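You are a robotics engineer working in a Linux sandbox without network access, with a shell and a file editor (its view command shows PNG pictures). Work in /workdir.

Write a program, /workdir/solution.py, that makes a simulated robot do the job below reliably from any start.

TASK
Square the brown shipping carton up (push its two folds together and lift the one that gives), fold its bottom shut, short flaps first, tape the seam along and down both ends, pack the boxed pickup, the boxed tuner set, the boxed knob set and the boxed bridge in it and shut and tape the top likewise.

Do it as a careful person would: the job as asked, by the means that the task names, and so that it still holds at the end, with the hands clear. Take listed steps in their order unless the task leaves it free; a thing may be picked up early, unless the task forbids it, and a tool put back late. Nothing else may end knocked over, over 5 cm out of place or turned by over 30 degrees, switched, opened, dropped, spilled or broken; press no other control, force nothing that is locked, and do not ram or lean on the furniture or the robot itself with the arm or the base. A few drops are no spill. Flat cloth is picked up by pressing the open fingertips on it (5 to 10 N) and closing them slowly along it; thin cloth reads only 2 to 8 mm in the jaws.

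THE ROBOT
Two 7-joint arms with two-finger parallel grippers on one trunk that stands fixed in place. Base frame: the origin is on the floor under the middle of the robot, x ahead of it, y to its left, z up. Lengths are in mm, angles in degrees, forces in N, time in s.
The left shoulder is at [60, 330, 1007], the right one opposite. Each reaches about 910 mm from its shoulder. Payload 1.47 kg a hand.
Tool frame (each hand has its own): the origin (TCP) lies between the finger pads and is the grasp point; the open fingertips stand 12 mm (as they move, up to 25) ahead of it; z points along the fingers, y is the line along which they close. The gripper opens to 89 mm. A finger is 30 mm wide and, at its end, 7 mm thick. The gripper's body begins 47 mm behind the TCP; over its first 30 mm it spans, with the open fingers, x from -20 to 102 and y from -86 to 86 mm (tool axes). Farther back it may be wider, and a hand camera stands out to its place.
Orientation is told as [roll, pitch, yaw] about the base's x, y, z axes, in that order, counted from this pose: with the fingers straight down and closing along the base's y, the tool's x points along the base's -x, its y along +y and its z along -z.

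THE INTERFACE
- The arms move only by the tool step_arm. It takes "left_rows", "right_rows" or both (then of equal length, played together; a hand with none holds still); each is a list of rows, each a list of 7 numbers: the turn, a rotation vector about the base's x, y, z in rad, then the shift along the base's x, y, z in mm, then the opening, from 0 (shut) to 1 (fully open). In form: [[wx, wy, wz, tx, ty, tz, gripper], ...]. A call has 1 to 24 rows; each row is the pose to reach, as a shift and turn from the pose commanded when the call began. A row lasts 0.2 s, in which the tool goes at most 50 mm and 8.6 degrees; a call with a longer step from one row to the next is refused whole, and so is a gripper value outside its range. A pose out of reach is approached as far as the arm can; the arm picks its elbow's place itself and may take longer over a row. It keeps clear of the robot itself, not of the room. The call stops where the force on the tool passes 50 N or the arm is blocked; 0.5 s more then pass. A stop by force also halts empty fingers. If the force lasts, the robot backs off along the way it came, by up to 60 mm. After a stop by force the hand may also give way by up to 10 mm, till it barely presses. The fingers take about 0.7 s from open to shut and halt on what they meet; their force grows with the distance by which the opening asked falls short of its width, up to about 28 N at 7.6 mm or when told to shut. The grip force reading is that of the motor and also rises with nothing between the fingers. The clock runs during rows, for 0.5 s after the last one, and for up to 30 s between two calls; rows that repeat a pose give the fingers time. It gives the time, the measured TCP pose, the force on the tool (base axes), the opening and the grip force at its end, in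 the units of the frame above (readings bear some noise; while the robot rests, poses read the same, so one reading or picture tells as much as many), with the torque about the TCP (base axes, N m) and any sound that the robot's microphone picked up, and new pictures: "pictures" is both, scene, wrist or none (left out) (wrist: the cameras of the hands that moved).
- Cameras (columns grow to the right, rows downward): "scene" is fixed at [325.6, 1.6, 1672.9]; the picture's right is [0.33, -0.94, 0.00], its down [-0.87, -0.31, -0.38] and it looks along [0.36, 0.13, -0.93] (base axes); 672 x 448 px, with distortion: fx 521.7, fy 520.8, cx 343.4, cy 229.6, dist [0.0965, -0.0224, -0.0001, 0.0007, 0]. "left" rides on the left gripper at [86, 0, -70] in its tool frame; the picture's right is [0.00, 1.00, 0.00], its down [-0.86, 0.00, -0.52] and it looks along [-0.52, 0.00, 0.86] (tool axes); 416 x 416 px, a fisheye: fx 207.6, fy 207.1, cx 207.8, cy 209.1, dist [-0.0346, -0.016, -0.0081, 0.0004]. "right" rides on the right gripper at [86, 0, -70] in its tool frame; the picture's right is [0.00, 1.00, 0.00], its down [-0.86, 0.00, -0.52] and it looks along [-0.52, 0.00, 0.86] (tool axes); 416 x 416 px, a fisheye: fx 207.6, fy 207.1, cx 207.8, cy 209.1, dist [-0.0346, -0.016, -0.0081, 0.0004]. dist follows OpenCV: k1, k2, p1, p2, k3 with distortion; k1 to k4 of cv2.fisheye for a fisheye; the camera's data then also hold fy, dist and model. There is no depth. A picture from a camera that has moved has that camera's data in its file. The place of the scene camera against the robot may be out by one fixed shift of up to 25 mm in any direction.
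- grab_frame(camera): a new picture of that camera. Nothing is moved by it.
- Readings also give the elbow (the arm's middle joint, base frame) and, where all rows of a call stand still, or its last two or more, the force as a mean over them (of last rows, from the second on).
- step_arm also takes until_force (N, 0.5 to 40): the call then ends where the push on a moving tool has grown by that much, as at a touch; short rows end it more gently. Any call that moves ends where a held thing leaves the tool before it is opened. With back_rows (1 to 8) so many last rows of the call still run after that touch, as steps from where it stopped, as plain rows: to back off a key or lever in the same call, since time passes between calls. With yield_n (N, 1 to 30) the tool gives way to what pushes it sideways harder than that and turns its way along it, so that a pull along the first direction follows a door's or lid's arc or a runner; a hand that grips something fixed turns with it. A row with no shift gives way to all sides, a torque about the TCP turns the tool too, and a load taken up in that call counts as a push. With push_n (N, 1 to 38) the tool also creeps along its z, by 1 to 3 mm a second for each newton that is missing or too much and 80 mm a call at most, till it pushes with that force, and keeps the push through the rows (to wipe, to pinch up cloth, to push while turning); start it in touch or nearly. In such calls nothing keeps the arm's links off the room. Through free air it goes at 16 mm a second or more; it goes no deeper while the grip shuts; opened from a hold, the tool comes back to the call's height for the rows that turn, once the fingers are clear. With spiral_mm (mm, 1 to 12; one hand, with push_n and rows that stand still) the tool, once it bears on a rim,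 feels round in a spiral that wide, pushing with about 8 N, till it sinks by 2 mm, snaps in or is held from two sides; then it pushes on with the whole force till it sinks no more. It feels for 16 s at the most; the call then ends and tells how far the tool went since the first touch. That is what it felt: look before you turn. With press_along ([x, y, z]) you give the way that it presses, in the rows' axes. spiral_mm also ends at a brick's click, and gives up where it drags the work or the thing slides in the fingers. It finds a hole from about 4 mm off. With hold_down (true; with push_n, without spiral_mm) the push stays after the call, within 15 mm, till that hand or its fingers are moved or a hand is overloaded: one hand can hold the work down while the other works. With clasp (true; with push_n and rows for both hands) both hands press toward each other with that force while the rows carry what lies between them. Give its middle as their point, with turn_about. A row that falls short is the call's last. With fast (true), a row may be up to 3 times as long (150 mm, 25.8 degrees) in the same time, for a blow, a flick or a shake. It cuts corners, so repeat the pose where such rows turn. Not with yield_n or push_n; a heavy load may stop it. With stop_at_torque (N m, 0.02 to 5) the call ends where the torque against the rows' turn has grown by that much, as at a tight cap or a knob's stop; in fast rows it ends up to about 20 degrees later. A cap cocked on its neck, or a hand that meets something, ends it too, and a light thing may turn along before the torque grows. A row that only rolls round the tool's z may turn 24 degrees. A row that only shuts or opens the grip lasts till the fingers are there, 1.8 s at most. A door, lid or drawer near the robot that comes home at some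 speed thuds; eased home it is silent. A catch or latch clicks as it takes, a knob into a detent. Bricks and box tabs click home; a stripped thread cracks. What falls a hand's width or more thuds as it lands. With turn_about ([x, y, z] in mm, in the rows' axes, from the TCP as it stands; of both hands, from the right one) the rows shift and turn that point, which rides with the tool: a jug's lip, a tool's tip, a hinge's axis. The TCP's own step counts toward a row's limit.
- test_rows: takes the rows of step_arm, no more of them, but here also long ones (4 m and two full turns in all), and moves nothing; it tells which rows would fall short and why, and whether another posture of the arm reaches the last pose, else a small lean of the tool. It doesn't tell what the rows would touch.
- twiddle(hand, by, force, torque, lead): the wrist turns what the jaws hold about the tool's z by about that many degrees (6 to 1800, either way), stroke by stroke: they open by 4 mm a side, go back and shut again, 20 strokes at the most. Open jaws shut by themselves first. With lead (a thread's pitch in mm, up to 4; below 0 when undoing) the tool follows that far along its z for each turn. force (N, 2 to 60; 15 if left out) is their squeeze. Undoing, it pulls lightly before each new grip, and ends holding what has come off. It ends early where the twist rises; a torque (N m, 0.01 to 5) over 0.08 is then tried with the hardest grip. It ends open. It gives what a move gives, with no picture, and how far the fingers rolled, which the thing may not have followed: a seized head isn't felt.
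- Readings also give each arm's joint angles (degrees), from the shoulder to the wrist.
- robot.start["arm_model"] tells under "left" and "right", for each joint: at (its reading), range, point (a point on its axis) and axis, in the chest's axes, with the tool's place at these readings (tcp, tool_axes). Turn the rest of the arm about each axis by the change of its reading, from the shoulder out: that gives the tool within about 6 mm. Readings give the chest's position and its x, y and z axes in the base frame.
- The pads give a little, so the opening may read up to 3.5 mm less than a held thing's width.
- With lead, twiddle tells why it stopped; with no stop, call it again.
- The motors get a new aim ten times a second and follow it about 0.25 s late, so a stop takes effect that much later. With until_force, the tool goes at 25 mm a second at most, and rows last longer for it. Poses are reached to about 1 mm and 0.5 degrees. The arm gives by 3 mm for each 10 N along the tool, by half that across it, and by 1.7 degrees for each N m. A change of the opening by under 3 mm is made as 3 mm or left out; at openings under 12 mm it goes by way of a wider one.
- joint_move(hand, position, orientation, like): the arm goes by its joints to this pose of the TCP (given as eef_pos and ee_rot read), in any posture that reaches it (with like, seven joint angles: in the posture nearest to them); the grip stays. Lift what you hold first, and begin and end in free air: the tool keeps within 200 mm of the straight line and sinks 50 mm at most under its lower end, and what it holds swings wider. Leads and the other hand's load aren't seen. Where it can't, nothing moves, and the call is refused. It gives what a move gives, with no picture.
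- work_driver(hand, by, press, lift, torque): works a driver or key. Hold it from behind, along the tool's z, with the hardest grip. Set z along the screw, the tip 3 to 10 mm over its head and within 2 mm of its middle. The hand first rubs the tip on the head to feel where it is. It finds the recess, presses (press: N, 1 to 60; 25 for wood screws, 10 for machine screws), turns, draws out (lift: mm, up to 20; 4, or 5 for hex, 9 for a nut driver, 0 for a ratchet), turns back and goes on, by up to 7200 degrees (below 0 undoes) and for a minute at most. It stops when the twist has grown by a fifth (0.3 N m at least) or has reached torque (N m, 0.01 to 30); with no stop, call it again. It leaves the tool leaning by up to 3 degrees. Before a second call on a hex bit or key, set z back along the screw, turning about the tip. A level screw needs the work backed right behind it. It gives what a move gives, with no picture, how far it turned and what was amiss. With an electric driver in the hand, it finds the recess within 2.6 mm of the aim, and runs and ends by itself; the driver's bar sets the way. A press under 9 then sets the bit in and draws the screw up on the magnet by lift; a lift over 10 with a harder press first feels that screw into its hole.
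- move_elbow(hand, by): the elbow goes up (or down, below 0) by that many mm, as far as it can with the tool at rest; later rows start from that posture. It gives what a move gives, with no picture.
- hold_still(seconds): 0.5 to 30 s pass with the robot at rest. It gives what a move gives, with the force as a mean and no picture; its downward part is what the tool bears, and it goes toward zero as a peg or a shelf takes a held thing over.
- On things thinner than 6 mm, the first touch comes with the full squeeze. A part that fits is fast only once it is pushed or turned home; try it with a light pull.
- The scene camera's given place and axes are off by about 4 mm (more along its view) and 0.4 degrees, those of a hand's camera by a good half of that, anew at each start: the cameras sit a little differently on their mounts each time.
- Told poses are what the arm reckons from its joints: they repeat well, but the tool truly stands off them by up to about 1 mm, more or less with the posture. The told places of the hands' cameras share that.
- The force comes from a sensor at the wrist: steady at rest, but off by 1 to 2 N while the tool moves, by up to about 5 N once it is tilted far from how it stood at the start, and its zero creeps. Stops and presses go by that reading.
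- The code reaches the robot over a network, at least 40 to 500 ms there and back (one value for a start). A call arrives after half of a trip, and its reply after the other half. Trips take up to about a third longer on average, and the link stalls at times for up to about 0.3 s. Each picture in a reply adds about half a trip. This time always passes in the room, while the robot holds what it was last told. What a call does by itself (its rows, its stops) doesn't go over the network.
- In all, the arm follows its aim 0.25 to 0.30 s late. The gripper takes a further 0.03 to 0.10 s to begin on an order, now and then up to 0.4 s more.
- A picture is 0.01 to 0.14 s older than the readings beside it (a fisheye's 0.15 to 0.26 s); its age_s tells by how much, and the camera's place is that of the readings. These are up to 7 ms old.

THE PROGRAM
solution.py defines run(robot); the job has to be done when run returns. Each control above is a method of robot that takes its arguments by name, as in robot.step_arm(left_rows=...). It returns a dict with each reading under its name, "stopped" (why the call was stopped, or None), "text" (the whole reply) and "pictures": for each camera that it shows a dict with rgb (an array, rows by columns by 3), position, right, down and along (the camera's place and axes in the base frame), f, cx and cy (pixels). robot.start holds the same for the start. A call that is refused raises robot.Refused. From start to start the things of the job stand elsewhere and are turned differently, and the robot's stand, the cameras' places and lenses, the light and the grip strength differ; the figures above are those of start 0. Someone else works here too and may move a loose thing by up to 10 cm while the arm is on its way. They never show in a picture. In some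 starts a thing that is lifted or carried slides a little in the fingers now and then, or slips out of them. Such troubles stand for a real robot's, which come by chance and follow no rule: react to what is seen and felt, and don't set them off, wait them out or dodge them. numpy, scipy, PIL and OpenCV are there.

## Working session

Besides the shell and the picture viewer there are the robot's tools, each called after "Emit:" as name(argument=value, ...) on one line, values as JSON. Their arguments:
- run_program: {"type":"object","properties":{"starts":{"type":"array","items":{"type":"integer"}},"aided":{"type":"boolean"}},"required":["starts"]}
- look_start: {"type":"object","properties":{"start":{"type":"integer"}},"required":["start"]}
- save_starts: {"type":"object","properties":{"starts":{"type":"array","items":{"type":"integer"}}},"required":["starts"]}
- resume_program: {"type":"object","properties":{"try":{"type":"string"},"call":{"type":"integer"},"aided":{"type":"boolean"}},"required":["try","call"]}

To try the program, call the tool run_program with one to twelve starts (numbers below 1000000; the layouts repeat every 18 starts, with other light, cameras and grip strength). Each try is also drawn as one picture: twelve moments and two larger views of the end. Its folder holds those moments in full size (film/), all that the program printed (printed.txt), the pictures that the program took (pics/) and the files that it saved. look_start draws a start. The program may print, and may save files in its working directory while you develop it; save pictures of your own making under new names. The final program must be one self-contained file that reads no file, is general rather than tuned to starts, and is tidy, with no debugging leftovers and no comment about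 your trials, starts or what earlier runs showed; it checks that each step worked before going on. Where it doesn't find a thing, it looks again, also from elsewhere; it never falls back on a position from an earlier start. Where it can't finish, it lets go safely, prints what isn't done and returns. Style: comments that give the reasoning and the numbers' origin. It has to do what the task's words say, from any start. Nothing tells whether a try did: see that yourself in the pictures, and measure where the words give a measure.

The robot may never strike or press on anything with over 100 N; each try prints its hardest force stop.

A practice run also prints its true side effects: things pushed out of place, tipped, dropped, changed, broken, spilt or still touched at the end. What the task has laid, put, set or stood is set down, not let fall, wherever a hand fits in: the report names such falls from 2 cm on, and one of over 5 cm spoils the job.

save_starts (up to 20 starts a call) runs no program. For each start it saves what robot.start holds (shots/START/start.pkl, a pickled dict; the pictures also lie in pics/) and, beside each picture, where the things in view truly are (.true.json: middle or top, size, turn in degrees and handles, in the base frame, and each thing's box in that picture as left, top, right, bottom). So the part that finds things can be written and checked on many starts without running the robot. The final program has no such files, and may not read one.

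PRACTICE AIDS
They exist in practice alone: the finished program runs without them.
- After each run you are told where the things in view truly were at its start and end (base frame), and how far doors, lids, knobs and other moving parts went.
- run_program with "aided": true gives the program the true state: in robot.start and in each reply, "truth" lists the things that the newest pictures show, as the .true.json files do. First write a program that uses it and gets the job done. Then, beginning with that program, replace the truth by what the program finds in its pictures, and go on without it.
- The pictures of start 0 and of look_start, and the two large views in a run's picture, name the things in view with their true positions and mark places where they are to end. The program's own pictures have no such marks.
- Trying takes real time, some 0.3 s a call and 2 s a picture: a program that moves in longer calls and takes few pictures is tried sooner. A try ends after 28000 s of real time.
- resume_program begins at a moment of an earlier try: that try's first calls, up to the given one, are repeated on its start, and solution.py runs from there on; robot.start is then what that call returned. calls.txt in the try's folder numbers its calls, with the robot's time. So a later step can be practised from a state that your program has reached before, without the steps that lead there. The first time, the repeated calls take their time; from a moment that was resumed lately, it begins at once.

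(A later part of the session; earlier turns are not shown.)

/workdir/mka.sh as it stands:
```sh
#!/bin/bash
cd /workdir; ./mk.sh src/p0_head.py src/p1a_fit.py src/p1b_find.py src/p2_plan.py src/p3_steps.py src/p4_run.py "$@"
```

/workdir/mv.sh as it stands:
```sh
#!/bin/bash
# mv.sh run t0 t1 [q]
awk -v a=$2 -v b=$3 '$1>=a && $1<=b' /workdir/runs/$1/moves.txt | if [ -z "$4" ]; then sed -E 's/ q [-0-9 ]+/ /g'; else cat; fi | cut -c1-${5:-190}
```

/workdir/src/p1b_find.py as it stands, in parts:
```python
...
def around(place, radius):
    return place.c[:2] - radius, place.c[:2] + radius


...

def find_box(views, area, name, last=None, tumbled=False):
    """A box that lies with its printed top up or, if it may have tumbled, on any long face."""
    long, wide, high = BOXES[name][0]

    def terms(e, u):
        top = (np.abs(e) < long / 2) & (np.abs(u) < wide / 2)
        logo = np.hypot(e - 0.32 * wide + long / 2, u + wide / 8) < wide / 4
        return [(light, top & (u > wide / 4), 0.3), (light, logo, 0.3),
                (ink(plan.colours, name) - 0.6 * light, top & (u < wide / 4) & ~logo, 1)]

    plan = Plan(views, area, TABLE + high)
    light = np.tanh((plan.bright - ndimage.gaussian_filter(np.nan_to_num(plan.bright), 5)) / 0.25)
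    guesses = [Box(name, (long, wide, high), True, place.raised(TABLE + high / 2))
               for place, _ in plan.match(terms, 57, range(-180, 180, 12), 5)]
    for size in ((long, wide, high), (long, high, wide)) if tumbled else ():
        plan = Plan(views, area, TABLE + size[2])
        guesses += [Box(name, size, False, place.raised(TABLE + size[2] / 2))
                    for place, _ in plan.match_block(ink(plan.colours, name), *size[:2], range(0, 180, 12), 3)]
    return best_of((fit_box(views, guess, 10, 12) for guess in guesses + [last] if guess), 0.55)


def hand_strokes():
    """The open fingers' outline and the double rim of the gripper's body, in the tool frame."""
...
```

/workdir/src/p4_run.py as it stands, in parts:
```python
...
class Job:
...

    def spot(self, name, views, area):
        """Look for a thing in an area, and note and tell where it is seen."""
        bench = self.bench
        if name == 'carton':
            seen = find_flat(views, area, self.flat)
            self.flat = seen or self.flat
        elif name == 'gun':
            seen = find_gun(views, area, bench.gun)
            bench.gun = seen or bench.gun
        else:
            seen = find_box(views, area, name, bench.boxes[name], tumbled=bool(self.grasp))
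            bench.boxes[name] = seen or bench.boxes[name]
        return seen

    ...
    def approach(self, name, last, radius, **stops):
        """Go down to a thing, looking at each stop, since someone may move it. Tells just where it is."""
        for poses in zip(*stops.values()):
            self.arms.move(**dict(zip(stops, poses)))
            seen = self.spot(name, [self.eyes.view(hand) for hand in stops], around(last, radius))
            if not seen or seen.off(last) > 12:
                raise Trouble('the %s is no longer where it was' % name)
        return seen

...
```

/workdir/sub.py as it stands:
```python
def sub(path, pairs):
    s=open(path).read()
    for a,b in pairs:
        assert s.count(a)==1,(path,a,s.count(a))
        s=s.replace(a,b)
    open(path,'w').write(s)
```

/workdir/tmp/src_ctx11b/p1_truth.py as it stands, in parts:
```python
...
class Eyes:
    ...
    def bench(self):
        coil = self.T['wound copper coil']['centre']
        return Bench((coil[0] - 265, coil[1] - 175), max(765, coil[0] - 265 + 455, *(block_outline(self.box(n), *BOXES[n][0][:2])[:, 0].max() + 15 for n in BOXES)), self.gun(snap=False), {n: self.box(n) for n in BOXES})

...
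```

```bash
cd /workdir && sed -n 1,300p src/p3_steps.py
```

```text
# ------------------------------------------------------------------ the carton

def press(arms, hand, normal, force, free, stiffness, limit=12.0):
    """Go on against a surface until it pushes back with about `force`.

    `free` is the force read in free air. Tells how far the hand had to go.
    """
    gone = 0.0
    for _ in range(6):
        missing = force - (arms.force(hand) - free) @ normal
        if abs(missing) < 0.25 * force:
            return gone
        step = float(np.clip(missing / stiffness, -4, 4))
        gone += step
        if abs(gone) > limit:
            break
        arms.move(**{hand: shifted(arms.aim[hand], -step * normal)})
    raise Trouble('the %s hand does not feel the surface where it was seen' % hand)


def on_top(flat, side, height):
    return tips(flat.at(0, 110 * side, height), leaning(side * flat.u), 0.7)


def beside_fold(flat, side, height):
    return tips(flat.at(0, (FLAT_WIDE + 8) * side, height), leaning(side * flat.u), 0.7, -PAD)


def slide_flat(arms, flat, goal):
    """Press on the flat carton's walls and take it along: pads grip twice as well as the table."""
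    # Along the line in which they close, the fingers give and creep by about 10 mm.
    goal = Place(*(goal.c + np.clip((goal.c - flat.c) @ flat.e, -10, 10) * flat.e), goal.yaw)
    free = {h: arms.force(h) for h in HANDS}
    arms.both(lambda s: on_top(flat, s, 2 * BOARD), mm=6)
    for h in HANDS:
        press(arms, h, Z, 7, free[h], 3)
    height = {side: arms.aim[h].p[2] - tip_length(0.7) - TABLE for h, side in HANDS.items()}
    arms.both(lambda s: [on_top(flat.towards(goal, k / 4), s, height[s]) for k in range(1, 5)], mm=10, degrees=2)
    arms.both(lambda s: on_top(goal, s, 60), mm=15)


def clasp(place, pitch, half):
    """Fingertips on both long walls, `half` from the middle, the hands pitched about u."""
    def pose(side):
        # Leaning out by 35 degrees clears the flaps. Pitched back, a hand also has to lean out
        # further than its shoulder lies, or it comes in line with its forearm and the wrist locks.
        out = side * place.u
        reach = from_shoulder('left' if side > 0 else 'right', place.c)
        most = np.clip(bearing((reach @ place.e, -reach @ out)) + 2, 35, 58)
        R = leaning(out, np.interp(pitch, [-25, 0], [most, 35]), up=cos(pitch) * Z + sin(pitch) * place.e)
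        return tips(place.c + half * out, R, 0.7, edge=-PAD)
    return pose


SQUEEZE = HALF_WIDE - 5     # the arms' give makes 5 mm about 10 N, ten times the carton's weight
TURN_HEIGHT = TABLE + 175   # the flaps' corners swing 165 round the middle of the walls


def pitches(back_at, ahead_at):
    """(strain, pitch back, pitch ahead) for a quarter turn between two places.

    Pitched back too far, a hand comes in line with its forearm; pitched ahead
    too far, it is out of reach.
    """
    def cost(back):
        return sum(strain(hand, clasp(place, pitch, SQUEEZE)(side)) for hand, side in HANDS.items()
                   for place, pitch in ((back_at, back), (ahead_at, back + 90))) + 0.01 * abs(back + 25)
    return min((cost(back), back, back + 90) for back in range(-50, -4, 5))


def lying_place(flat, mirror):
    """Where squaring up leaves the carton, on a short wall."""
    return Place(*flat.at(0, 25 * mirror, HALF_LONG), flat.yaw)


def quarter_turn(arms, start, goal, first, last):
    """Clasp the carton at `start`, lift it, pitch it and set it down at `goal`."""
    def through(steps, **speed):
        arms.both(lambda s: [clasp(*step)(s) for step in steps], **speed)

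    through([(start, first, SQUEEZE)], mm=4)
    arms.clasping = True
    carried = [(start.towards(goal, k / 15).raised(TURN_HEIGHT + 30 * sin(12 * k)), first + (last - first) * k / 15,
                SQUEEZE) for k in range(16)]
    through(carried + [(goal.raised(goal.c[2] + 12), last, SQUEEZE)], mm=20)
    down = goal.raised(goal.c[2] - 3)
    through([(down, last, SQUEEZE)], mm=4)
    arms.clasping = False
    through([(down, last, HALF_WIDE + 6), (down, last, HALF_WIDE + 25)], mm=7)


def square_up(arms, flat, mirror, goal):
    """Open the flat carton to a tube and stand it at `goal`, bottom up.

    `mirror` is 1 where the short panel on top lies to the left, else -1.
    The carton is a four-bar linkage. Pushed together, both folds rise round the
    crease beneath. Its creases keep only about 0.6 of a bend, so they are bent
    on to 135 degrees before the tube is rolled on to a short wall.
    """
    u = mirror * flat.u

    def folds(opened, tilt, squeeze, sink, long_lean, short_lean, shift):
        crease = flat.c + (shift - 30) * u + 3 * Z
        give = 3 * min(1, opened / 60) - squeeze
        long = crease + 210 * (cos(tilt) * u + sin(tilt) * Z) + give * u
        short = crease + 150 * (sin(opened - tilt) * Z - cos(opened - tilt) * u) - give * u
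        long[2] = max(long[2] - sink / 3, TABLE + 2)
        short[2] = max(short[2] - sink, TABLE + 2 + 2 * PAD * sin(short_lean))
        return {mirror: tips(long, leaning(u, long_lean), 0.7, -PAD),
                -mirror: tips(short, leaning(-u, short_lean), 0.7, -PAD)}

    def through(stages, **speed):
        arms.both(lambda s: [folds(*stage)[s] for stage in stages], **speed)

    def span():
        return norm(arms.pose('left').p - arms.pose('right').p)

    def push():
        return (arms.force('left') - arms.force('right')) @ flat.u / 2

    if arms.both(lambda s: beside_fold(flat, s, 2), mm=5, until=6):
        raise Trouble('a finger came down on something beside the folds')
    # Lying flat, the linkage is near its dead point. It starts to give, slowly, at 25 to
    # 38 N once the folds are free to rise. A millimetre a side adds up to 3 N.
    squeeze = 17
    for _ in range(4):
        through([(0, 0, squeeze, 0, 0, 0, 0)], mm=5)
        if push() > 30:
            break
        squeeze += min(4, (34 - push()) / 2)
    flat_span = span()
    through([(opened, opened * 5 / 12, squeeze, 0, 0, 0, 0) for opened in (3, 6, 6, 6, 6, 6, 8, 10, 12, 12, 12, 15, 18)])
    squeeze -= 4        # which the folds' own way makes up for
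    for _ in range(10):
        through([(24, 10, squeeze, 0, 0, 0, 0)] * 4)
        if span() < flat_span - 5:      # 8 mm at 24 degrees
            break
        squeeze += float(np.clip((44 - push()) / 4, 0, 2.5))
    else:
        through([(0, 0, 10, 0, 0, 0, 0), (0, 0, -8, 0, 0, 0, 0)], mm=6)
        raise Trouble('the folds did not give')
    through([(30, 12.5, 10, 3, 0, 0, 0), (36, 15, 5, 6, 0, 0, 0),
             (42, 18, 3, 7, 0, 0, 0), (60, 26, 2, 8, 4, 4, 15), (75, 33, 2, 9, 8, 8, 30), (90, 41, 2, 10, 12, 12, 50),
             (105, 50, 2, 10, 12, 12, 70), (120, 59, 2, 10, 12, 12, 90), (135, 68, 2, 10, 12, 12, 110),
             (137, 69, 2, 10, 12, 12, 110)], mm=20, degrees=4)
    through([(135, 76, 2, 10, 12, 22, 120), (126, 82, 2, 10, 12, 28, 125), (116, 87, 2, 10, 12, 32, 130)],
            mm=20, degrees=4)
    through([(108, 89, 2, 10, 12, 32, 130), (100, 90, 2, 10, 12, 32, 130), (95, 90, 2, 10, 12, 32, 130)],
            mm=20, degrees=4)
    # The upper fingers rest in the groove of their corner. Leaning by more than
    # their angle of friction (under 45 degrees), they slide out of it and down the wall.
    through([(95, 90, 2, 10, lean, 32, 130) for lean in (28, 44, 60)], degrees=6)
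    through([(95, 90, 2, 55, 60, 32, 130)], mm=4)
    # It would sag the way it came, so the hand on that side stays while the other moves up.
    free = 'right' if mirror == 1 else 'left'
    arms.move(mm=4, **{free: shifted(arms.aim[free], 15 * Z - 25 * u)})
    lying = lying_place(flat, mirror)
    first, last = pitches(*(lying, goal)[::mirror])[1:][::mirror]
    steps = [(60, 0.2, 82, 100), (40, 0.45, 81, 100), (20, 0.7, 80, 95), (0, 1, 80, 90)]
    arms.both(lambda s: [clasp(lying.raised(lying.c[2] + up), share * first, guard if s == mirror else other)(s)
                         for up, share, guard, other in steps], mm=20, degrees=5)
    quarter_turn(arms, lying, goal, first, last)


def turn_over(arms, carton, goal):
    """Two quarter turns, holding the walls 20 mm from their middle towards the open top.

    That keeps the hands above the gun and the boxes when the carton stands low.
    """
    _, last, first = pitches(goal, carton)
    lying = Place(*goal.at(-30)[:2], TABLE + HALF_LONG, goal.yaw)
    for start, end in ((carton.raised(ON_FLAPS - 20), lying), (lying, goal.raised(UPRIGHT + 20))):
        arms.both(lambda s: [clasp(start.raised(start.c[2] + 70), 20, HALF_WIDE + 40)(s),
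                             clasp(start, first, HALF_WIDE + 12)(s)], mm=25)
        quarter_turn(arms, start, end, first, last)


def slide_carton(arms, carton, goal):
    """Clasp the upright carton and slide it over the table."""
    start, end = carton.raised(UPRIGHT + 20), goal.raised(UPRIGHT + 20)
    arms.both(lambda s: [clasp(start.raised(UPRIGHT + 170), 0, HALF_WIDE + 40)(s),
                         clasp(start, 0, HALF_WIDE + 12)(s)], mm=25)
    arms.both(clasp(start, 0, SQUEEZE), mm=4)
    arms.both(lambda s: [clasp(start.towards(end, k / 3), 0, SQUEEZE)(s) for k in (1, 2, 3)], mm=12, degrees=3)
    arms.both(lambda s: [clasp(end, 0, HALF_WIDE + off)(s) for off in (6, 25)], mm=7)


def on_flap(carton, out, hinge, rise_, angle, along):
    """A point on the outside of a flap bent in by `angle`, and the normal there."""
    normal = cos(angle) * out + sin(angle) * Z
    point = carton.c + hinge * out + rise_ * Z + along * (cos(angle) * Z - sin(angle) * out)
    return point + BOARD / 2 * normal, normal


def end_hands(carton):
    """The hand for each end of the carton: the far one goes to the nearer arm."""
    return {1: 'left', -1: 'right'} if carton.c[1] > 0 else {1: 'right', -1: 'left'}


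def fold_short_flaps(arms, carton, starts, deepest):
    """Bend in one short flap and then the other, the free hand backing the light carton.

    They keep about half of a bend, so they go well past flat.
    """
    hands = end_hands(carton)
    # Both lean back, for reach and to miss each other; the near one as far as its flap lets it.
    backing = {1: leaning(carton.e, -8), -1: leaning(carton.e, -45)}

    def flap(end, angle, along, off=0):
        point, normal = on_flap(carton, end * carton.e, SHORT_HINGE, SHORT_RISE, angle, along)
        R = leaning(carton.e, -15)
        if end < 0:     # 7 degrees towards its own arm is all that the long flaps leave room for
            R = turn(carton.e, -7 * HANDS[hands[end]]) @ leaning(carton.e, np.interp(angle, [80, 125], [-48, -25]))
        return touching(point + off * normal, normal, R, 0.0)

    def wall(end, off, up=0):
        return touching(carton.at(end * (HALF_LONG + off), 0, 30 + up), end * carton.e, backing[end], 0.0)

    def aside(end, pose):
        return shifted(pose, 110 * HANDS[hands[end]] * carton.u)

    def fold(end):
        start = starts[end]
        way = [flap(end, a, 62) for a in np.linspace(start, max(60, start), 8)]
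        arms.move(mm=12, **{hands[end]: way})
        # From here on the push is mostly downward. The way back follows the same arc,
        # because going straight up would drag the carton along.
        way = [flap(end, a, 62 - (a - 60) / 10) for a in np.linspace(max(60, start), deepest[end], 8)]
        arms.move(mm=12, **{hands[end]: way + way[-1:] * 3, hands[-end]: wall(-end, 30)})
        arms.move(mm=20, **{hands[end]: way[::-2] + [flap(end, 40, 62), flap(end, 10, 80, 10)]})

    first = flap(1, starts[1], 62, 18)
    arms.move(**{hands[1]: [aside(1, flap(1, 0, 115, 20)), shifted(first, 25 * Z), first],
                 hands[-1]: [aside(-1, wall(-1, 50, 130)), wall(-1, 30, 30), wall(-1, 12)]})
    arms.move(mm=6, **{hands[-1]: wall(-1, 1)})
    fold(1)
    arms.move(mm=25, **{hands[1]: [wall(1, 18, 50), wall(1, 12)],
                        hands[-1]: [flap(-1, 0, 40, 35), flap(-1, starts[-1], 62, 15)]})
    arms.move(mm=6, **{hands[1]: wall(1, 2)})
    fold(-1)
    arms.move(**{hands[end]: aside(end, flap(end, 0, 115, 20)) for end in (1, -1)})


def fold_long_flaps(arms, carton, starts):
    """Crease the long flaps one after the other while the short ones are held down."""
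    def edge(side, angle, up):
        point, _ = on_flap(carton, side * carton.u, LONG_HINGE, LONG_RISE, angle, LONG_FLAP)
        return tips(point + up * Z, leaning(side * carton.u, 15 + max(0, angle) * 2 / 3), 0.7, edge=-4)

    def face(side, angle, along, off=0):
        point, normal = on_flap(carton, side * carton.u, LONG_HINGE, LONG_RISE, angle, along)
        return touching(point + off * normal, normal, leaning(side * carton.u, 45), 0.7)

    def crease(hand, start):
        # Pushed on its face, the flap would shove the light carton away. Pressed
        # on its top edge, it folds with little push to the side.
        side = HANDS[hand]
        angles = np.linspace(start, max(45, start), 12)
        arms.move(mm=12, **{hand: [edge(side, start, 6)] + [edge(side, angle, -3.5) for angle in angles]})
        arms.move(mm=12, **{hand: [face(side, *step) for step in ((55, 66), (65, 60), (75, 56), (85, 54), (95, 54))]})

    def over_short_flaps(height):
        return tips(carton.at(0, 32, SHORT_RISE + height), leaning(carton.u), 1.0)

    arms.move(left=[over_short_flaps(130), over_short_flaps(60)],
              right=[edge(-1, starts[1], 60), edge(-1, starts[1], 20)])
    arms.move(mm=10, left=over_short_flaps(2))
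    crease('right', starts[1])
    # The right flap now holds the short ones, and the right hand the carton.
    arms.move(left=[over_short_flaps(115), edge(1, starts[0], 40), edge(1, starts[0], 20)])
    crease('left', starts[0])
    arms.both(lambda s: [face(s, angle, 54) for angle in (75, 60, 45, 30)] + [face(s, 20, 90, 50)], mm=20)


def holding_pose(carton, height):
    """A finger over each long flap at the near end, 30 mm from the seam.

    The hand leans away to the near left, which leaves the far half to the gun.
    """
    return tips(carton.at(-57, 0, LID + height), leaning(turn(Z, 129) @ carton.e, 45), 1.0, edge=PAD)


def hold_shut(arms, carton):
    """The left hand holds both long flaps down."""
    above = holding_pose(carton, 70)
    # Leaning sideways first keeps the hand out of line with its forearm, where the wrist is singular.
    arms.move(left=[Pose(above.p + 40 * Z, leaning(carton.u, 45)), above])
    free = arms.force('left')
    arms.move(mm=10, left=holding_pose(carton, -4))
    press(arms, 'left', Z, 11, free, 2)


# ------------------------------------------------------------------ the gun

# The gun's pitch: the angle from the seam ahead of it (towards the robot) up to
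# its handle. The blade meets the surface under the roller from 47 degrees on
# where the roller runs down a wall, so it passes the near wall at less.
FAR_PITCH, NEAR_PITCH = 102, 35
```

```bash
cd /workdir && sed -n 300,580p src/p3_steps.py
```

```text
FAR_PITCH, NEAR_PITCH = 102, 35
# The gun is heavy, rolls when it falls and lives by the table's edge, so
# it is carried low: with its roller 12 mm over the highest box.
LOW = TABLE + 36 + 12 + ROLLER_RADIUS


def gun_pose(roller, e, pitch):
    """The pose of a gun that stands on edge with its roller's middle at `roller`."""
    x = cos(pitch) * e - sin(pitch) * Z
    R = axes(np.cross(Z, e), x)
    return Pose(roller - R @ ROLLER, R)


def gun_grasp(place):
    return Pose(place.c + 2 * Z, leaning(place.e), 0.55)


class Gun:
    """The tape gun, from when the right hand takes it until it is put back."""

    def __init__(self, arms, eyes):
        self.arms, self.eyes = arms, eyes
        self.home = None        # where it was first found
        self.seat = None        # its pose in the tool frame; None while it is only shifted
        self.carton = None      # what it is working on

    def move(self, poses, **speed):
        """Move the gun, rather than the hand, through the poses."""
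        turns = [pose.R @ self.seat.R.T for pose in poses]
        self.arms.move(right=[Pose(pose.p - R @ self.seat.p, R) for pose, R in zip(poses, turns)], **speed)

    def check_seat(self, most=math.inf):
        """See how it now sits in the jaws; its roller may have strayed by `most` mm."""
        # The roll is out of the camera's sight only if the grip is near the handle's end.
        self.seat = self.eyes.gun_seat(self.seat) or Pose(85 * X, np.eye(3))
        if norm(self.seat.p + self.seat.R @ ROLLER - ROLLER) > most:
            raise Trouble('the gun has slid in the jaws')

    @staticmethod
    def rolling_up(place):
        """From lying to upright. Lifted flat, its weight would swing it down in the
        jaws, so it is first rolled up on the table over the rim of its roller."""
        pivot = place.at(0, -ROLLER[1] - ROLLER_RADIUS, -GUN_HALF - 2)
        rolled = [Pose(pivot + turn(place.e, a) @ (place.c - pivot), turn(place.e, a) @ leaning(place.e))
                  for a in (0, 5, 15, 25, 35, 45, 55, 70)]
        return rolled[:-1] + [Pose(rolled[-2].p + 30 * Z, rolled[-1].R), gun_pose(place.raised(LOW).at(105, -10), place.e, 40)]

    def grasp(self, pose):
        arms = self.arms
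        if arms.move(mm=5, until=6, right=pose):
            raise Trouble('the fingers came down on the gun')
        arms.grip('right', 0.0)
        if abs(arms.width('right') - 2 * HANDLE_HALF + 2) > 3:
            arms.grip('right', pose.grip)
            raise Trouble("the jaws did not find the gun's handle")
        arms.holding['right'] = 'gun'
        self.seat = self.carton = None

    def release(self):
        self.arms.holding['right'] = None
        self.arms.grip('right', 0.55)
        self.arms.move(right=shifted(self.arms.aim['right'], 120 * Z))

    def take(self, place):
        self.grasp(gun_grasp(place))
        self.seat = Pose(2 * Z, np.eye(3))
        self.move(self.rolling_up(place)[1:], mm=25, degrees=5)

    def put_back(self):
        if self.carton:
            self.lift_off()
        way = self.rolling_up(self.home)[::-1]
        self.move(way[:1], mm=30, degrees=6)
        self.check_seat()
        self.move(way[1:], mm=20, degrees=5)
        self.release()

    def lift_off(self):
        """From anywhere along the strip: off the carton, and down at its right."""
        hand, carton = self.arms.aim['right'], self.carton
        gun = Pose(hand.p + hand.R @ self.seat.p, hand.R @ self.seat.R)
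        along, _, up = (gun.p + gun.R @ ROLLER - carton.c) @ carton.R
        gun = shifted(gun, 18 * np.sign(along) * (abs(along) > HALF_LONG - 10) * carton.e)
        self.move([gun], mm=6)
        if along > HALF_LONG - 10:
            way = [shifted(gun, max(0, LOW - carton.c[2] - up) * Z), gun_pose(carton.raised(LOW).at(150, -150), carton.e, 75)]
        else:
            way = [shifted(gun, max(0, LID + 32 - up) * Z), gun_pose(carton.at(0, -130, LID + 32), carton.e, 45),
                   gun_pose(carton.raised(LOW).at(40, -155), carton.e, 45)]
        self.move(way, mm=30, degrees=6)
        self.carton = None

    def relay(self, grasp, start, goal):
        """Take the lying gun just over the table from one place to another, round the side that the wrist allows."""
        def pose(share, turned, up):
            R = turn(Z, share * turned)
            return Pose(start.towards(goal, share).at(z=up) + R @ (grasp.p - start.c), R @ grasp.R)

        def heading(pose):
            return twist('right', pose) + bearing(from_shoulder('right', pose.p))

        self.grasp(grasp)
        turned = heading(pose(1, goal.yaw - start.yaw, 0)) - heading(grasp)
        self.arms.move(mm=15, degrees=4, right=[pose(k / 8, turned, 10) for k in range(9)] + [pose(1, turned, 0)])
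        self.release()

    def tape(self, carton):
        """One strip: up the far wall, along the seam, down the near wall, cut."""
        arms, e = self.arms, carton.e
        error = np.zeros(3)     # what the roller felt: where the carton is, against where it was seen

        def roller(along, up, pitch, facing, force):
            """The roller on the carton at (along, up), where its surface is turned by
            `facing` from the far wall's (0) over the top's (90) to the near wall's (180)."""
            normal = cos(facing) * e + sin(facing) * Z
            pose = gun_pose(carton.at(along, 0, up) + ROLLER_RADIUS * normal + error, e, pitch)
            # Arm and grip give at the roller: 1.6 N/mm along the gun and 0.59 across
            # it, and the gun's own weight lowers it by up to 3 mm.
            x, y = pose.R[:, 0], pose.R[:, 1]
            return shifted(pose, -force * (x * (normal @ x) / 1.6 + y * (normal @ y) / 0.59) - 3 * cos(pitch) * y)

        def feel(facing, pitch, force):
            """Press on with this force. On the top that corrects the height, elsewhere the place along the seam."""
            normal = cos(facing) * e + sin(facing) * Z
            across = sin(pitch + facing) ** 2
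            gone = press(arms, 'right', normal, force, free, 1 / (across / 0.59 + (1 - across) / 1.6))
            error[:] -= gone * (Z if facing == 90 else e / cos(facing))
            return abs(gone)

        def behind(aside, height):
            return touching(carton.at(50, aside, top + height), Z, leaning(carton.u, 30), 0.6)

        top, foot = LID, LID - 50
        self.move([gun_pose(carton.raised(LOW).at(150, -150), e, 75), gun_pose(carton.raised(LOW).at(140, -20), e, 95)],
                  mm=30, degrees=6)
        self.carton = carton
        self.check_seat(18)
        self.move([roller(HALF_LONG + 14, foot, FAR_PITCH, 0, 0)], mm=20)
        self.check_seat(18)
        free = arms.force('right')
        self.move([roller(HALF_LONG, foot, FAR_PITCH, 0, 4.5)], mm=4)
        feel(0, FAR_PITCH, 4.5)
        self.move([roller(HALF_LONG, top - 8, 100, 0, 4.5)], mm=8)
        if 'rip' not in arms.heard:
            raise Trouble('no tape came off the roll')
        self.move([roller(HALF_LONG, top - 2, 100, 0, 4.5)]
                  + [roller(HALF_LONG - 1, top, 100 - f / 3, f, 4.5 + f / 45) for f in range(15, 91, 15)]
                  + [roller(35, top, 64, 90, 6.5)], mm=8, degrees=4)
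        self.check_seat(45)
        feel(90, 64, 6.5)
        # The tape now holds the flaps. The left hand makes way for the gun and then
        # holds the carton behind it, on the seam, so that the roller can't turn it.
        held = arms.aim['left']
        arms.move(left=[shifted(held, 40 * Z + 20 * carton.u), shifted(held, 50 * Z + 110 * carton.u), behind(130, 50)])
        self.move([roller(-30, top, 52, 90, 6), roller(-90, top, 42, 90, 5.5)], mm=10, degrees=4)
        arms.move(left=[behind(8, 30), behind(8, 12)])
        unloaded = arms.force('left')
        arms.move(mm=5, left=behind(8, -6))
        press(arms, 'left', Z, 15, unloaded, 2.5)
        feel(90, 42, 5.5)
        # Pushed up, the roller gives way towards the top, so under load it would hang on
        # the near edge. It goes round ever more lightly, and presses on again just below.
        self.move([roller(1 - HALF_LONG, top, 45 - facing / 18, facing, force)
                   for facing, force in ((90, 5), (105, 4), (120, 3), (135, 2), (150, 1), (165, 0))]
                  + [roller(-HALF_LONG - 3, top - 5, NEAR_PITCH, 180, 0)], mm=5, degrees=4)
        for _ in range(3):      # again, if the roller was found off the wall at the foot
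            self.move([roller(-HALF_LONG, top - 7, NEAR_PITCH, 180, 5)], mm=6)
            feel(180, NEAR_PITCH, 5)
            self.move([roller(-HALF_LONG, foot, NEAR_PITCH, 180, 5)], mm=6)
            if feel(180, NEAR_PITCH, 5) < 3:
                break
        for pitch in (48, 55, 60, 65):
            self.move([roller(-HALF_LONG, foot, pitch, 180, 5)], degrees=3)
            if 'snap' in arms.heard:
                break
        else:
            raise Trouble('the blade did not cut the tape')
        self.lift_off()
        arms.move(left=behind(60, 80))


# ------------------------------------------------------------------ the boxes

GRIP_DEPTH = 15     # the knuckles of a hand that sets a box on the floor are then level with the hinges
HAND_BACK = 60      # a box's end sticks out this far behind the fingers, just beyond the hand's back
INSIDE_LONG = HALF_LONG - BOARD
CEILING = UPRIGHT + SHORT_RISE - BOARD / 2      # the underside of the shut short flaps
CARRY_HEIGHT = 1000.0


def slide_box(arms, hand, first, last):
    """Press on a box's top and take it along."""
    free = arms.force(hand)
    arms.move(mm=5, **{hand: shifted(first, -2 * Z)})
    press(arms, hand, Z, 6, free, 2.2)
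    arms.move(mm=12, **{hand: shifted(arms.aim[hand], last.p - first.p)})
    arms.move(**{hand: [shifted(last, 20 * Z), over(hand, last)]})


def over(hand, pose, height=CARRY_HEIGHT):
    return within_reach(hand, shifted(pose, (height - pose.p[2]) * Z))


def grasp_box(arms, hand, box, grasp):
    wide = box.size[1]
    if arms.move(mm=5, until=5, **{hand: grasp}):
        raise Trouble('the fingers came down on the ' + box.name)
    arms.grip(hand, (wide - 5.5) / JAWS)        # about 20 N, which spares the thin card
    if abs(arms.width(hand) - wide) > 3.5:
        arms.grip(hand, grasp.grip)
        raise Trouble('the jaws did not find the ' + box.name)
    arms.holding[hand] = box.name
    lifted = Pose(grasp.p, grasp.R)
    arms.move(mm=25, **{hand: [shifted(lifted, 60 * Z), over(hand, lifted)]})


def return_box(arms, hand, grasp):
    """Set a held box down where it was taken."""
    held = Pose(grasp.p, grasp.R)
    arms.move(**{hand: over(hand, arms.aim[hand])})
    arms.move(**{hand: arms.swing(hand, over(hand, held)) + [shifted(held, 40 * Z)]})
    arms.move(mm=5, until=5, **{hand: shifted(held, -3 * Z)})
    arms.holding[hand] = None
    arms.grip(hand, grasp.grip)


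def stack_pose(carton, size, end, level, gap):
    """The hand's pose that sets a box on `level`, `gap` from the wall at that end.

    The camera is over the carton's middle. Between the rigid walls the knuckles
    let the jaws open to 54 mm, and to 57 with the hand 14 degrees askew, which
    the 52 mm pickup needs to come free.
    """
    _, wide, high = size
    skew = 14 if wide > 51 else 0
    point = carton.at(end * (INSIDE_LONG - gap - HAND_BACK * cos(skew) - wide / 2 * sin(skew)))
    point[2] = level + high - GRIP_DEPTH
    R = leaning(turn(Z, skew) @ (-end * carton.e))
    return Pose(tips(point, R, wide / JAWS).p, R)


def entry_pose(seat, level):
    """Over the seat, with the box 12 mm above the open flaps."""
    return shifted(seat, (UPRIGHT + LONG_RISE + LONG_FLAP + 12 - level) * Z)


def set_box(arms, hand, box, carton, end, level, slack):
    """Lower the box until it is borne, at most `slack` over `level`, and let go.

    Tells on what level it rests, or None if it met something higher up and is still held.
    """
    wide = box.size[1]
    clear = stack_pose(carton, box.size, end, level, 14)
    # The two lower boxes leave 10 mm between them only if each lies against its end
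    # wall. So each is moved up to the wall, which at worst pushes the carton a little.
    seat = stack_pose(carton, box.size, end, level, -2 if level < FLOOR + 10 else 5)
    arms.move(mm=20, **{hand: entry_pose(clear, level)})
    if not arms.move(mm=8, until=6, **{hand: shifted(clear, max(FLOOR + 50 - level, 15) * Z)}):
        arms.move(mm=5, **{hand: shifted(seat, max(FLOOR + 46 - level, 12) * Z)})
        arms.move(mm=5, until=6, **{hand: shifted(seat, -12 * Z)})
    short = arms.pose(hand).p[2] - seat.p[2]
    if short > slack:
        arms.move(mm=15, **{hand: entry_pose(arms.aim[hand], level + short)})
        return None
    arms.holding[hand] = None
    arms.grip(hand, (wide + 3.3) / JAWS)
    arms.move(mm=8, **{hand: shifted(arms.aim[hand], 24 * Z)})
    # Once the fingers are over the box they shut, which draws the knuckles in from the flaps.
    arms.grip(hand, min(0.3, (wide - 8) / JAWS))
    if arms.width(hand) > wide - 5:
        arms.holding[hand] = box.name
        raise Trouble('the %s came up with the fingers' % box.name)
    arms.move(mm=20, **{hand: [shifted(arms.aim[hand], -14 * end * carton.e + 20 * Z), over(hand, clear)]})
    # Up to 14 mm come from the box sitting lower in the jaws, not from what it rests on.
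    return level + short * (short > 14)
```

```bash
cd /workdir && ./mv.sh 050_start11 385 420 2>/dev/null | cut -c1-220 | head -40; cat runs/050_start11/printed.txt | tail -20; cat src/x3.py
```

```text
385.4 grasp:1420 |r 509 -360 771 F 0.1 0.3 -0.3 w49/0 
386.6 grasp:1422 |r 509 -360 771 F 0.0 0.6 -0.2 w22/23 
392.1 take:1437 |r 494 -374 931 F 0.0 0.0 -4.3 w22/24 
392.9 take:1437 |r 493 -370 944 F 0.3 0.3 -4.5 w22/24 
397.3 slip:2151 |r 681 -78 981 F 0.0 0.2 -0.4 w22/23 
398.8 lift_off:1454 |r 698 -82 980 F 0.3 0.0 -0.1 w22/23 
401.8 lift_off:1460 |r 586 -182 1044 F 0.3 0.4 -4.4 w22/23 
404.0 put_back:1443 |r 449 -353 981 F 0.5 0.3 -4.4 w22/23 
409.7 put_back:1445 |r 472 -360 772 F -5.1 2.4 22.5 w22/23 
411.5 put_back:1445 |r 473 -351 769 F -8.7 5.0 37.8 w22/23 
414.5 release:1431 |r 471 -350 768 F 0.5 0.1 -0.3 w49/0 
416.5 let_go:1722 |r 459 -354 772 F 0.2 0.3 -0.2 w49/0 
417.9 let_go:1722 |r 448 -352 794 F 0.1 0.4 -0.2 w49/0 
419.7 rise:1732 |r 447 -353 1032 F 0.2 0.6 -0.6 w49/0 
[196] the gun has slid in the jaws
[296] the gun has slid in the jaws
[397] the gun has slid in the jaws
[404] Letting go: the right hand fell short of its pose.
[404] Letting go: the right hand fell short of its pose.


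def run(robot):
    job = Job(robot); arms = job.arms; gun = job.gun
    job.wake()
    job.achieve(*job.steps()[0])
    rng = np.random.default_rng(int(job.bench.gun.c[0] * 10))
    def pics():
        _T.pop('red tape gun', None); job.survey()
        t = _T.get('red tape gun'); _log('   TRUE', t and (t['centre'], t['yaw'], t['tilt']))
        if 'gun' in job.unseen:
            robot.grab_frame(camera='scene'); raise KeyError('gun lost')
    def slip(way):
        rows = arms._rows({'right': way}, 30, 6); n = int(rng.integers(1, len(rows) - 2)); m = int(rng.integers(1, 4))
        _log('slip at row', n, 'of', len(rows), 'for', m, rows[n - 1]['right'].p.round())
        arms.move(right=[r['right']._replace(grip=0.31 if n <= i < n + m else 0.0) for i, r in enumerate(rows + rows[-1:] * 2)])
    try:
      for k in range(7):
        _log('== cycle', k)
        try:
            job.look(OPEN); job.park('left'); c = job.carton
            if k == 0:
                grasp, g = job.bench.way_to_gun(c)
                arms.move(right=arms.swing('right', over('right', grasp, 1040))); arms.elbow_up('right')
                arms.move(mm=25, right=[shifted(grasp, -k * grasp.R[:, 2]) for k in (90, 50)])
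                gun.relay(grasp, job.bench.gun, Place(*g.at(rng.uniform(60, 130), rng.uniform(20, 40)), rng.choice([-1, 1]) * rng.uniform(120, 150)))
            else:
                job.fetch_gun()
                out = [gun_pose(c.raised(LOW).at(150, -150), c.e, 75), gun_pose(c.raised(LOW).at(140, -20), c.e, 95)]
                back = [gun_pose(c.raised(LOW).at(40, -155), c.e, 45), gun.rolling_up(gun.home)[-1]]
                if k % 2:
                    slip(out); gun.carton = c; gun.check_seat(18)
                else:
                    gun.move(back[:1]); slip(back[1:]); gun.put_back()
        except Trouble as t:
            print(t)
        job.let_go(); pics()
        try:
            if not job.bench.gun_is_ready(job.carton): job.look(OPEN); job.ready_gun(); pics()
        except Trouble as t:
            print('recovery:', t); job.let_go(); pics()
            try: job.ready_gun()
            except Trouble as t: print('recovery 2:', t); robot.grab_frame(camera='scene'); return
    except KeyError as e: print(e)
```

```bash
cd /workdir && ./mv.sh 050_start11 396 421 q 2>/dev/null | cut -c1-220; grep -n "seat" runs/050_start11/dev.txt | tail -8; grep -n "TRUE" runs/050_start11/dev.txt
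```

```text
397.3 slip:2151 |r 681 -78 981 F 0.0 0.2 -0.4 w22/23 q -22 41 32 97 86 65 50  
398.8 lift_off:1454 |r 698 -82 980 F 0.3 0.0 -0.1 w22/23 q -21 44 31 92 84 66 53  
401.8 lift_off:1460 |r 586 -182 1044 F 0.3 0.4 -4.4 w22/23 q -35 9 28 120 81 73 39  
404.0 put_back:1443 |r 449 -353 981 F 0.5 0.3 -4.4 w22/23 q -51 6 11 135 66 96 -14  
409.7 put_back:1445 |r 472 -360 772 F -5.1 2.4 22.5 w22/23 q -28 10 25 145 117 10 -108  
411.5 put_back:1445 |r 473 -351 769 F -8.7 5.0 37.8 w22/23 q 18 15 -16 135 169 -2 -159  
414.5 release:1431 |r 471 -350 768 F 0.5 0.1 -0.3 w49/0 q 21 15 -20 136 170 -2 -159  
416.5 let_go:1722 |r 459 -354 772 F 0.2 0.3 -0.2 w49/0 q 25 13 -23 139 165 -1 -154  
417.9 let_go:1722 |r 448 -352 794 F 0.1 0.4 -0.2 w49/0 q 36 8 -32 141 161 -4 -149  
419.7 rise:1732 |r 447 -353 1032 F 0.2 0.6 -0.6 w49/0 q 54 -19 -41 120 152 -50 -147  
44:202   seat [47.7  1.2 -2.2] [0.67] true [45.   0.  -4.7] -3.0 y-16.4 roller err [  0.9   1.2 -15.1]
56:249   seat [11.1  1.   1.8] [0.78] true [11.3  0.   1.6] 2.8 y-17.2 roller err [-0.  1. -3.]
68:296   seat [50.  -0.5  1.6] [0.75] true [47.5 -0.  -0.9] -3.4 y-17.1 roller err [  1.1  -0.5 -11.9]
70:302   seat [49.5  0.7 -0.1] [0.72] true [48.1  0.  -1.4] -3.3 y-16.0 roller err [ 0.8  0.7 -6.5]
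82:352   seat [21.4  0.5  2. ] [0.74] true [21.2 -0.   1.8] 2.5 y-17.0 roller err [ 0.3  0.5 -2.2]
94:397   seat [59.9 -2.5  5.5] [0.51] true [ 48.    0.  -14.7] -9.4 y-17.6 roller err [ 9.3 -2.5 93.2]
96:404   seat [43.1 -1.8  0.7] [0.49] true [ 48.1   0.  -14.2] -10.2 y-17.3 roller err [-23.9  -1.7 134. ]
110:462   seat [17.   0.5  2.7] [0.79] true [16.3  0.   1.6] 3.2 y-17.3 roller err [ 0.9  0.5 -2.8]
24:   TRUE None
36:   TRUE None
50:   TRUE ([550.0, -347.0, 769.0], -7.0, 0)
62:   TRUE ([554.0, -346.0, 769.0], -7.0, 0)
76:   TRUE ([552.0, -346.0, 769.0], -7.0, 0)
88:   TRUE ([554.0, -347.0, 769.0], -8.0, 0)
104:   TRUE ([569.0, -345.0, 769.0], -8.0, 0)
116:   TRUE ([555.0, -347.0, 769.0], -7.0, 0)
```

```bash
cd /workdir && cat > tmp/e50.py <<'EOF'
from sub import sub
sub('src/p1b_find.py', [
("def find_box(views, area, name, last=None, tumbled=False):\n", "def find_box(views, area, name, last=None, tumbled=False, least=0.55):\n"),
("for guess in guesses + [last] if guess), 0.55)\n\n\ndef hand_strokes", "for guess in guesses + [last] if guess), least)\n\n\ndef hand_strokes"),
])
sub('src/p4_run.py', [
("    def spot(self, name, views, area):\n", "    def spot(self, name, views, area, close=False):\n"),
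("            seen = find_box(views, area, name, bench.boxes[name], tumbled=bool(self.grasp))\n",
 "            # From close up the hand's shade dulls the edges, but there is less to mistake a box for.\n"
 "            seen = find_box(views, area, name, bench.boxes[name], bool(self.grasp), 0.42 if close else 0.55)\n"),
("for hand in stops], around(last, radius))", "for hand in stops], around(last, radius), close=True)"),
])
EOF
./py tmp/e50.py && ./mka.sh src/p9_dev.py && cat dry2.sh && timeout 500 ./py dry.py 3 2>&1 | tail -8
```

```text
built
#!/bin/bash
cd /workdir; (./py dry.py 0 2 3 4 6 1 5 8 12 > tmp/d1.txt 2>&1 &  ./py dry.py 7 9 10 11 13 16 14 15 17 > tmp/d2.txt 2>&1; wait); cat tmp/d1.txt tmp/d2.txt | cut -c1-170
#### start 3
    shift (410, 110) turned 0 (500, 70) turned -6
    site (410, 110) turned 0 time 482 calls 233
```

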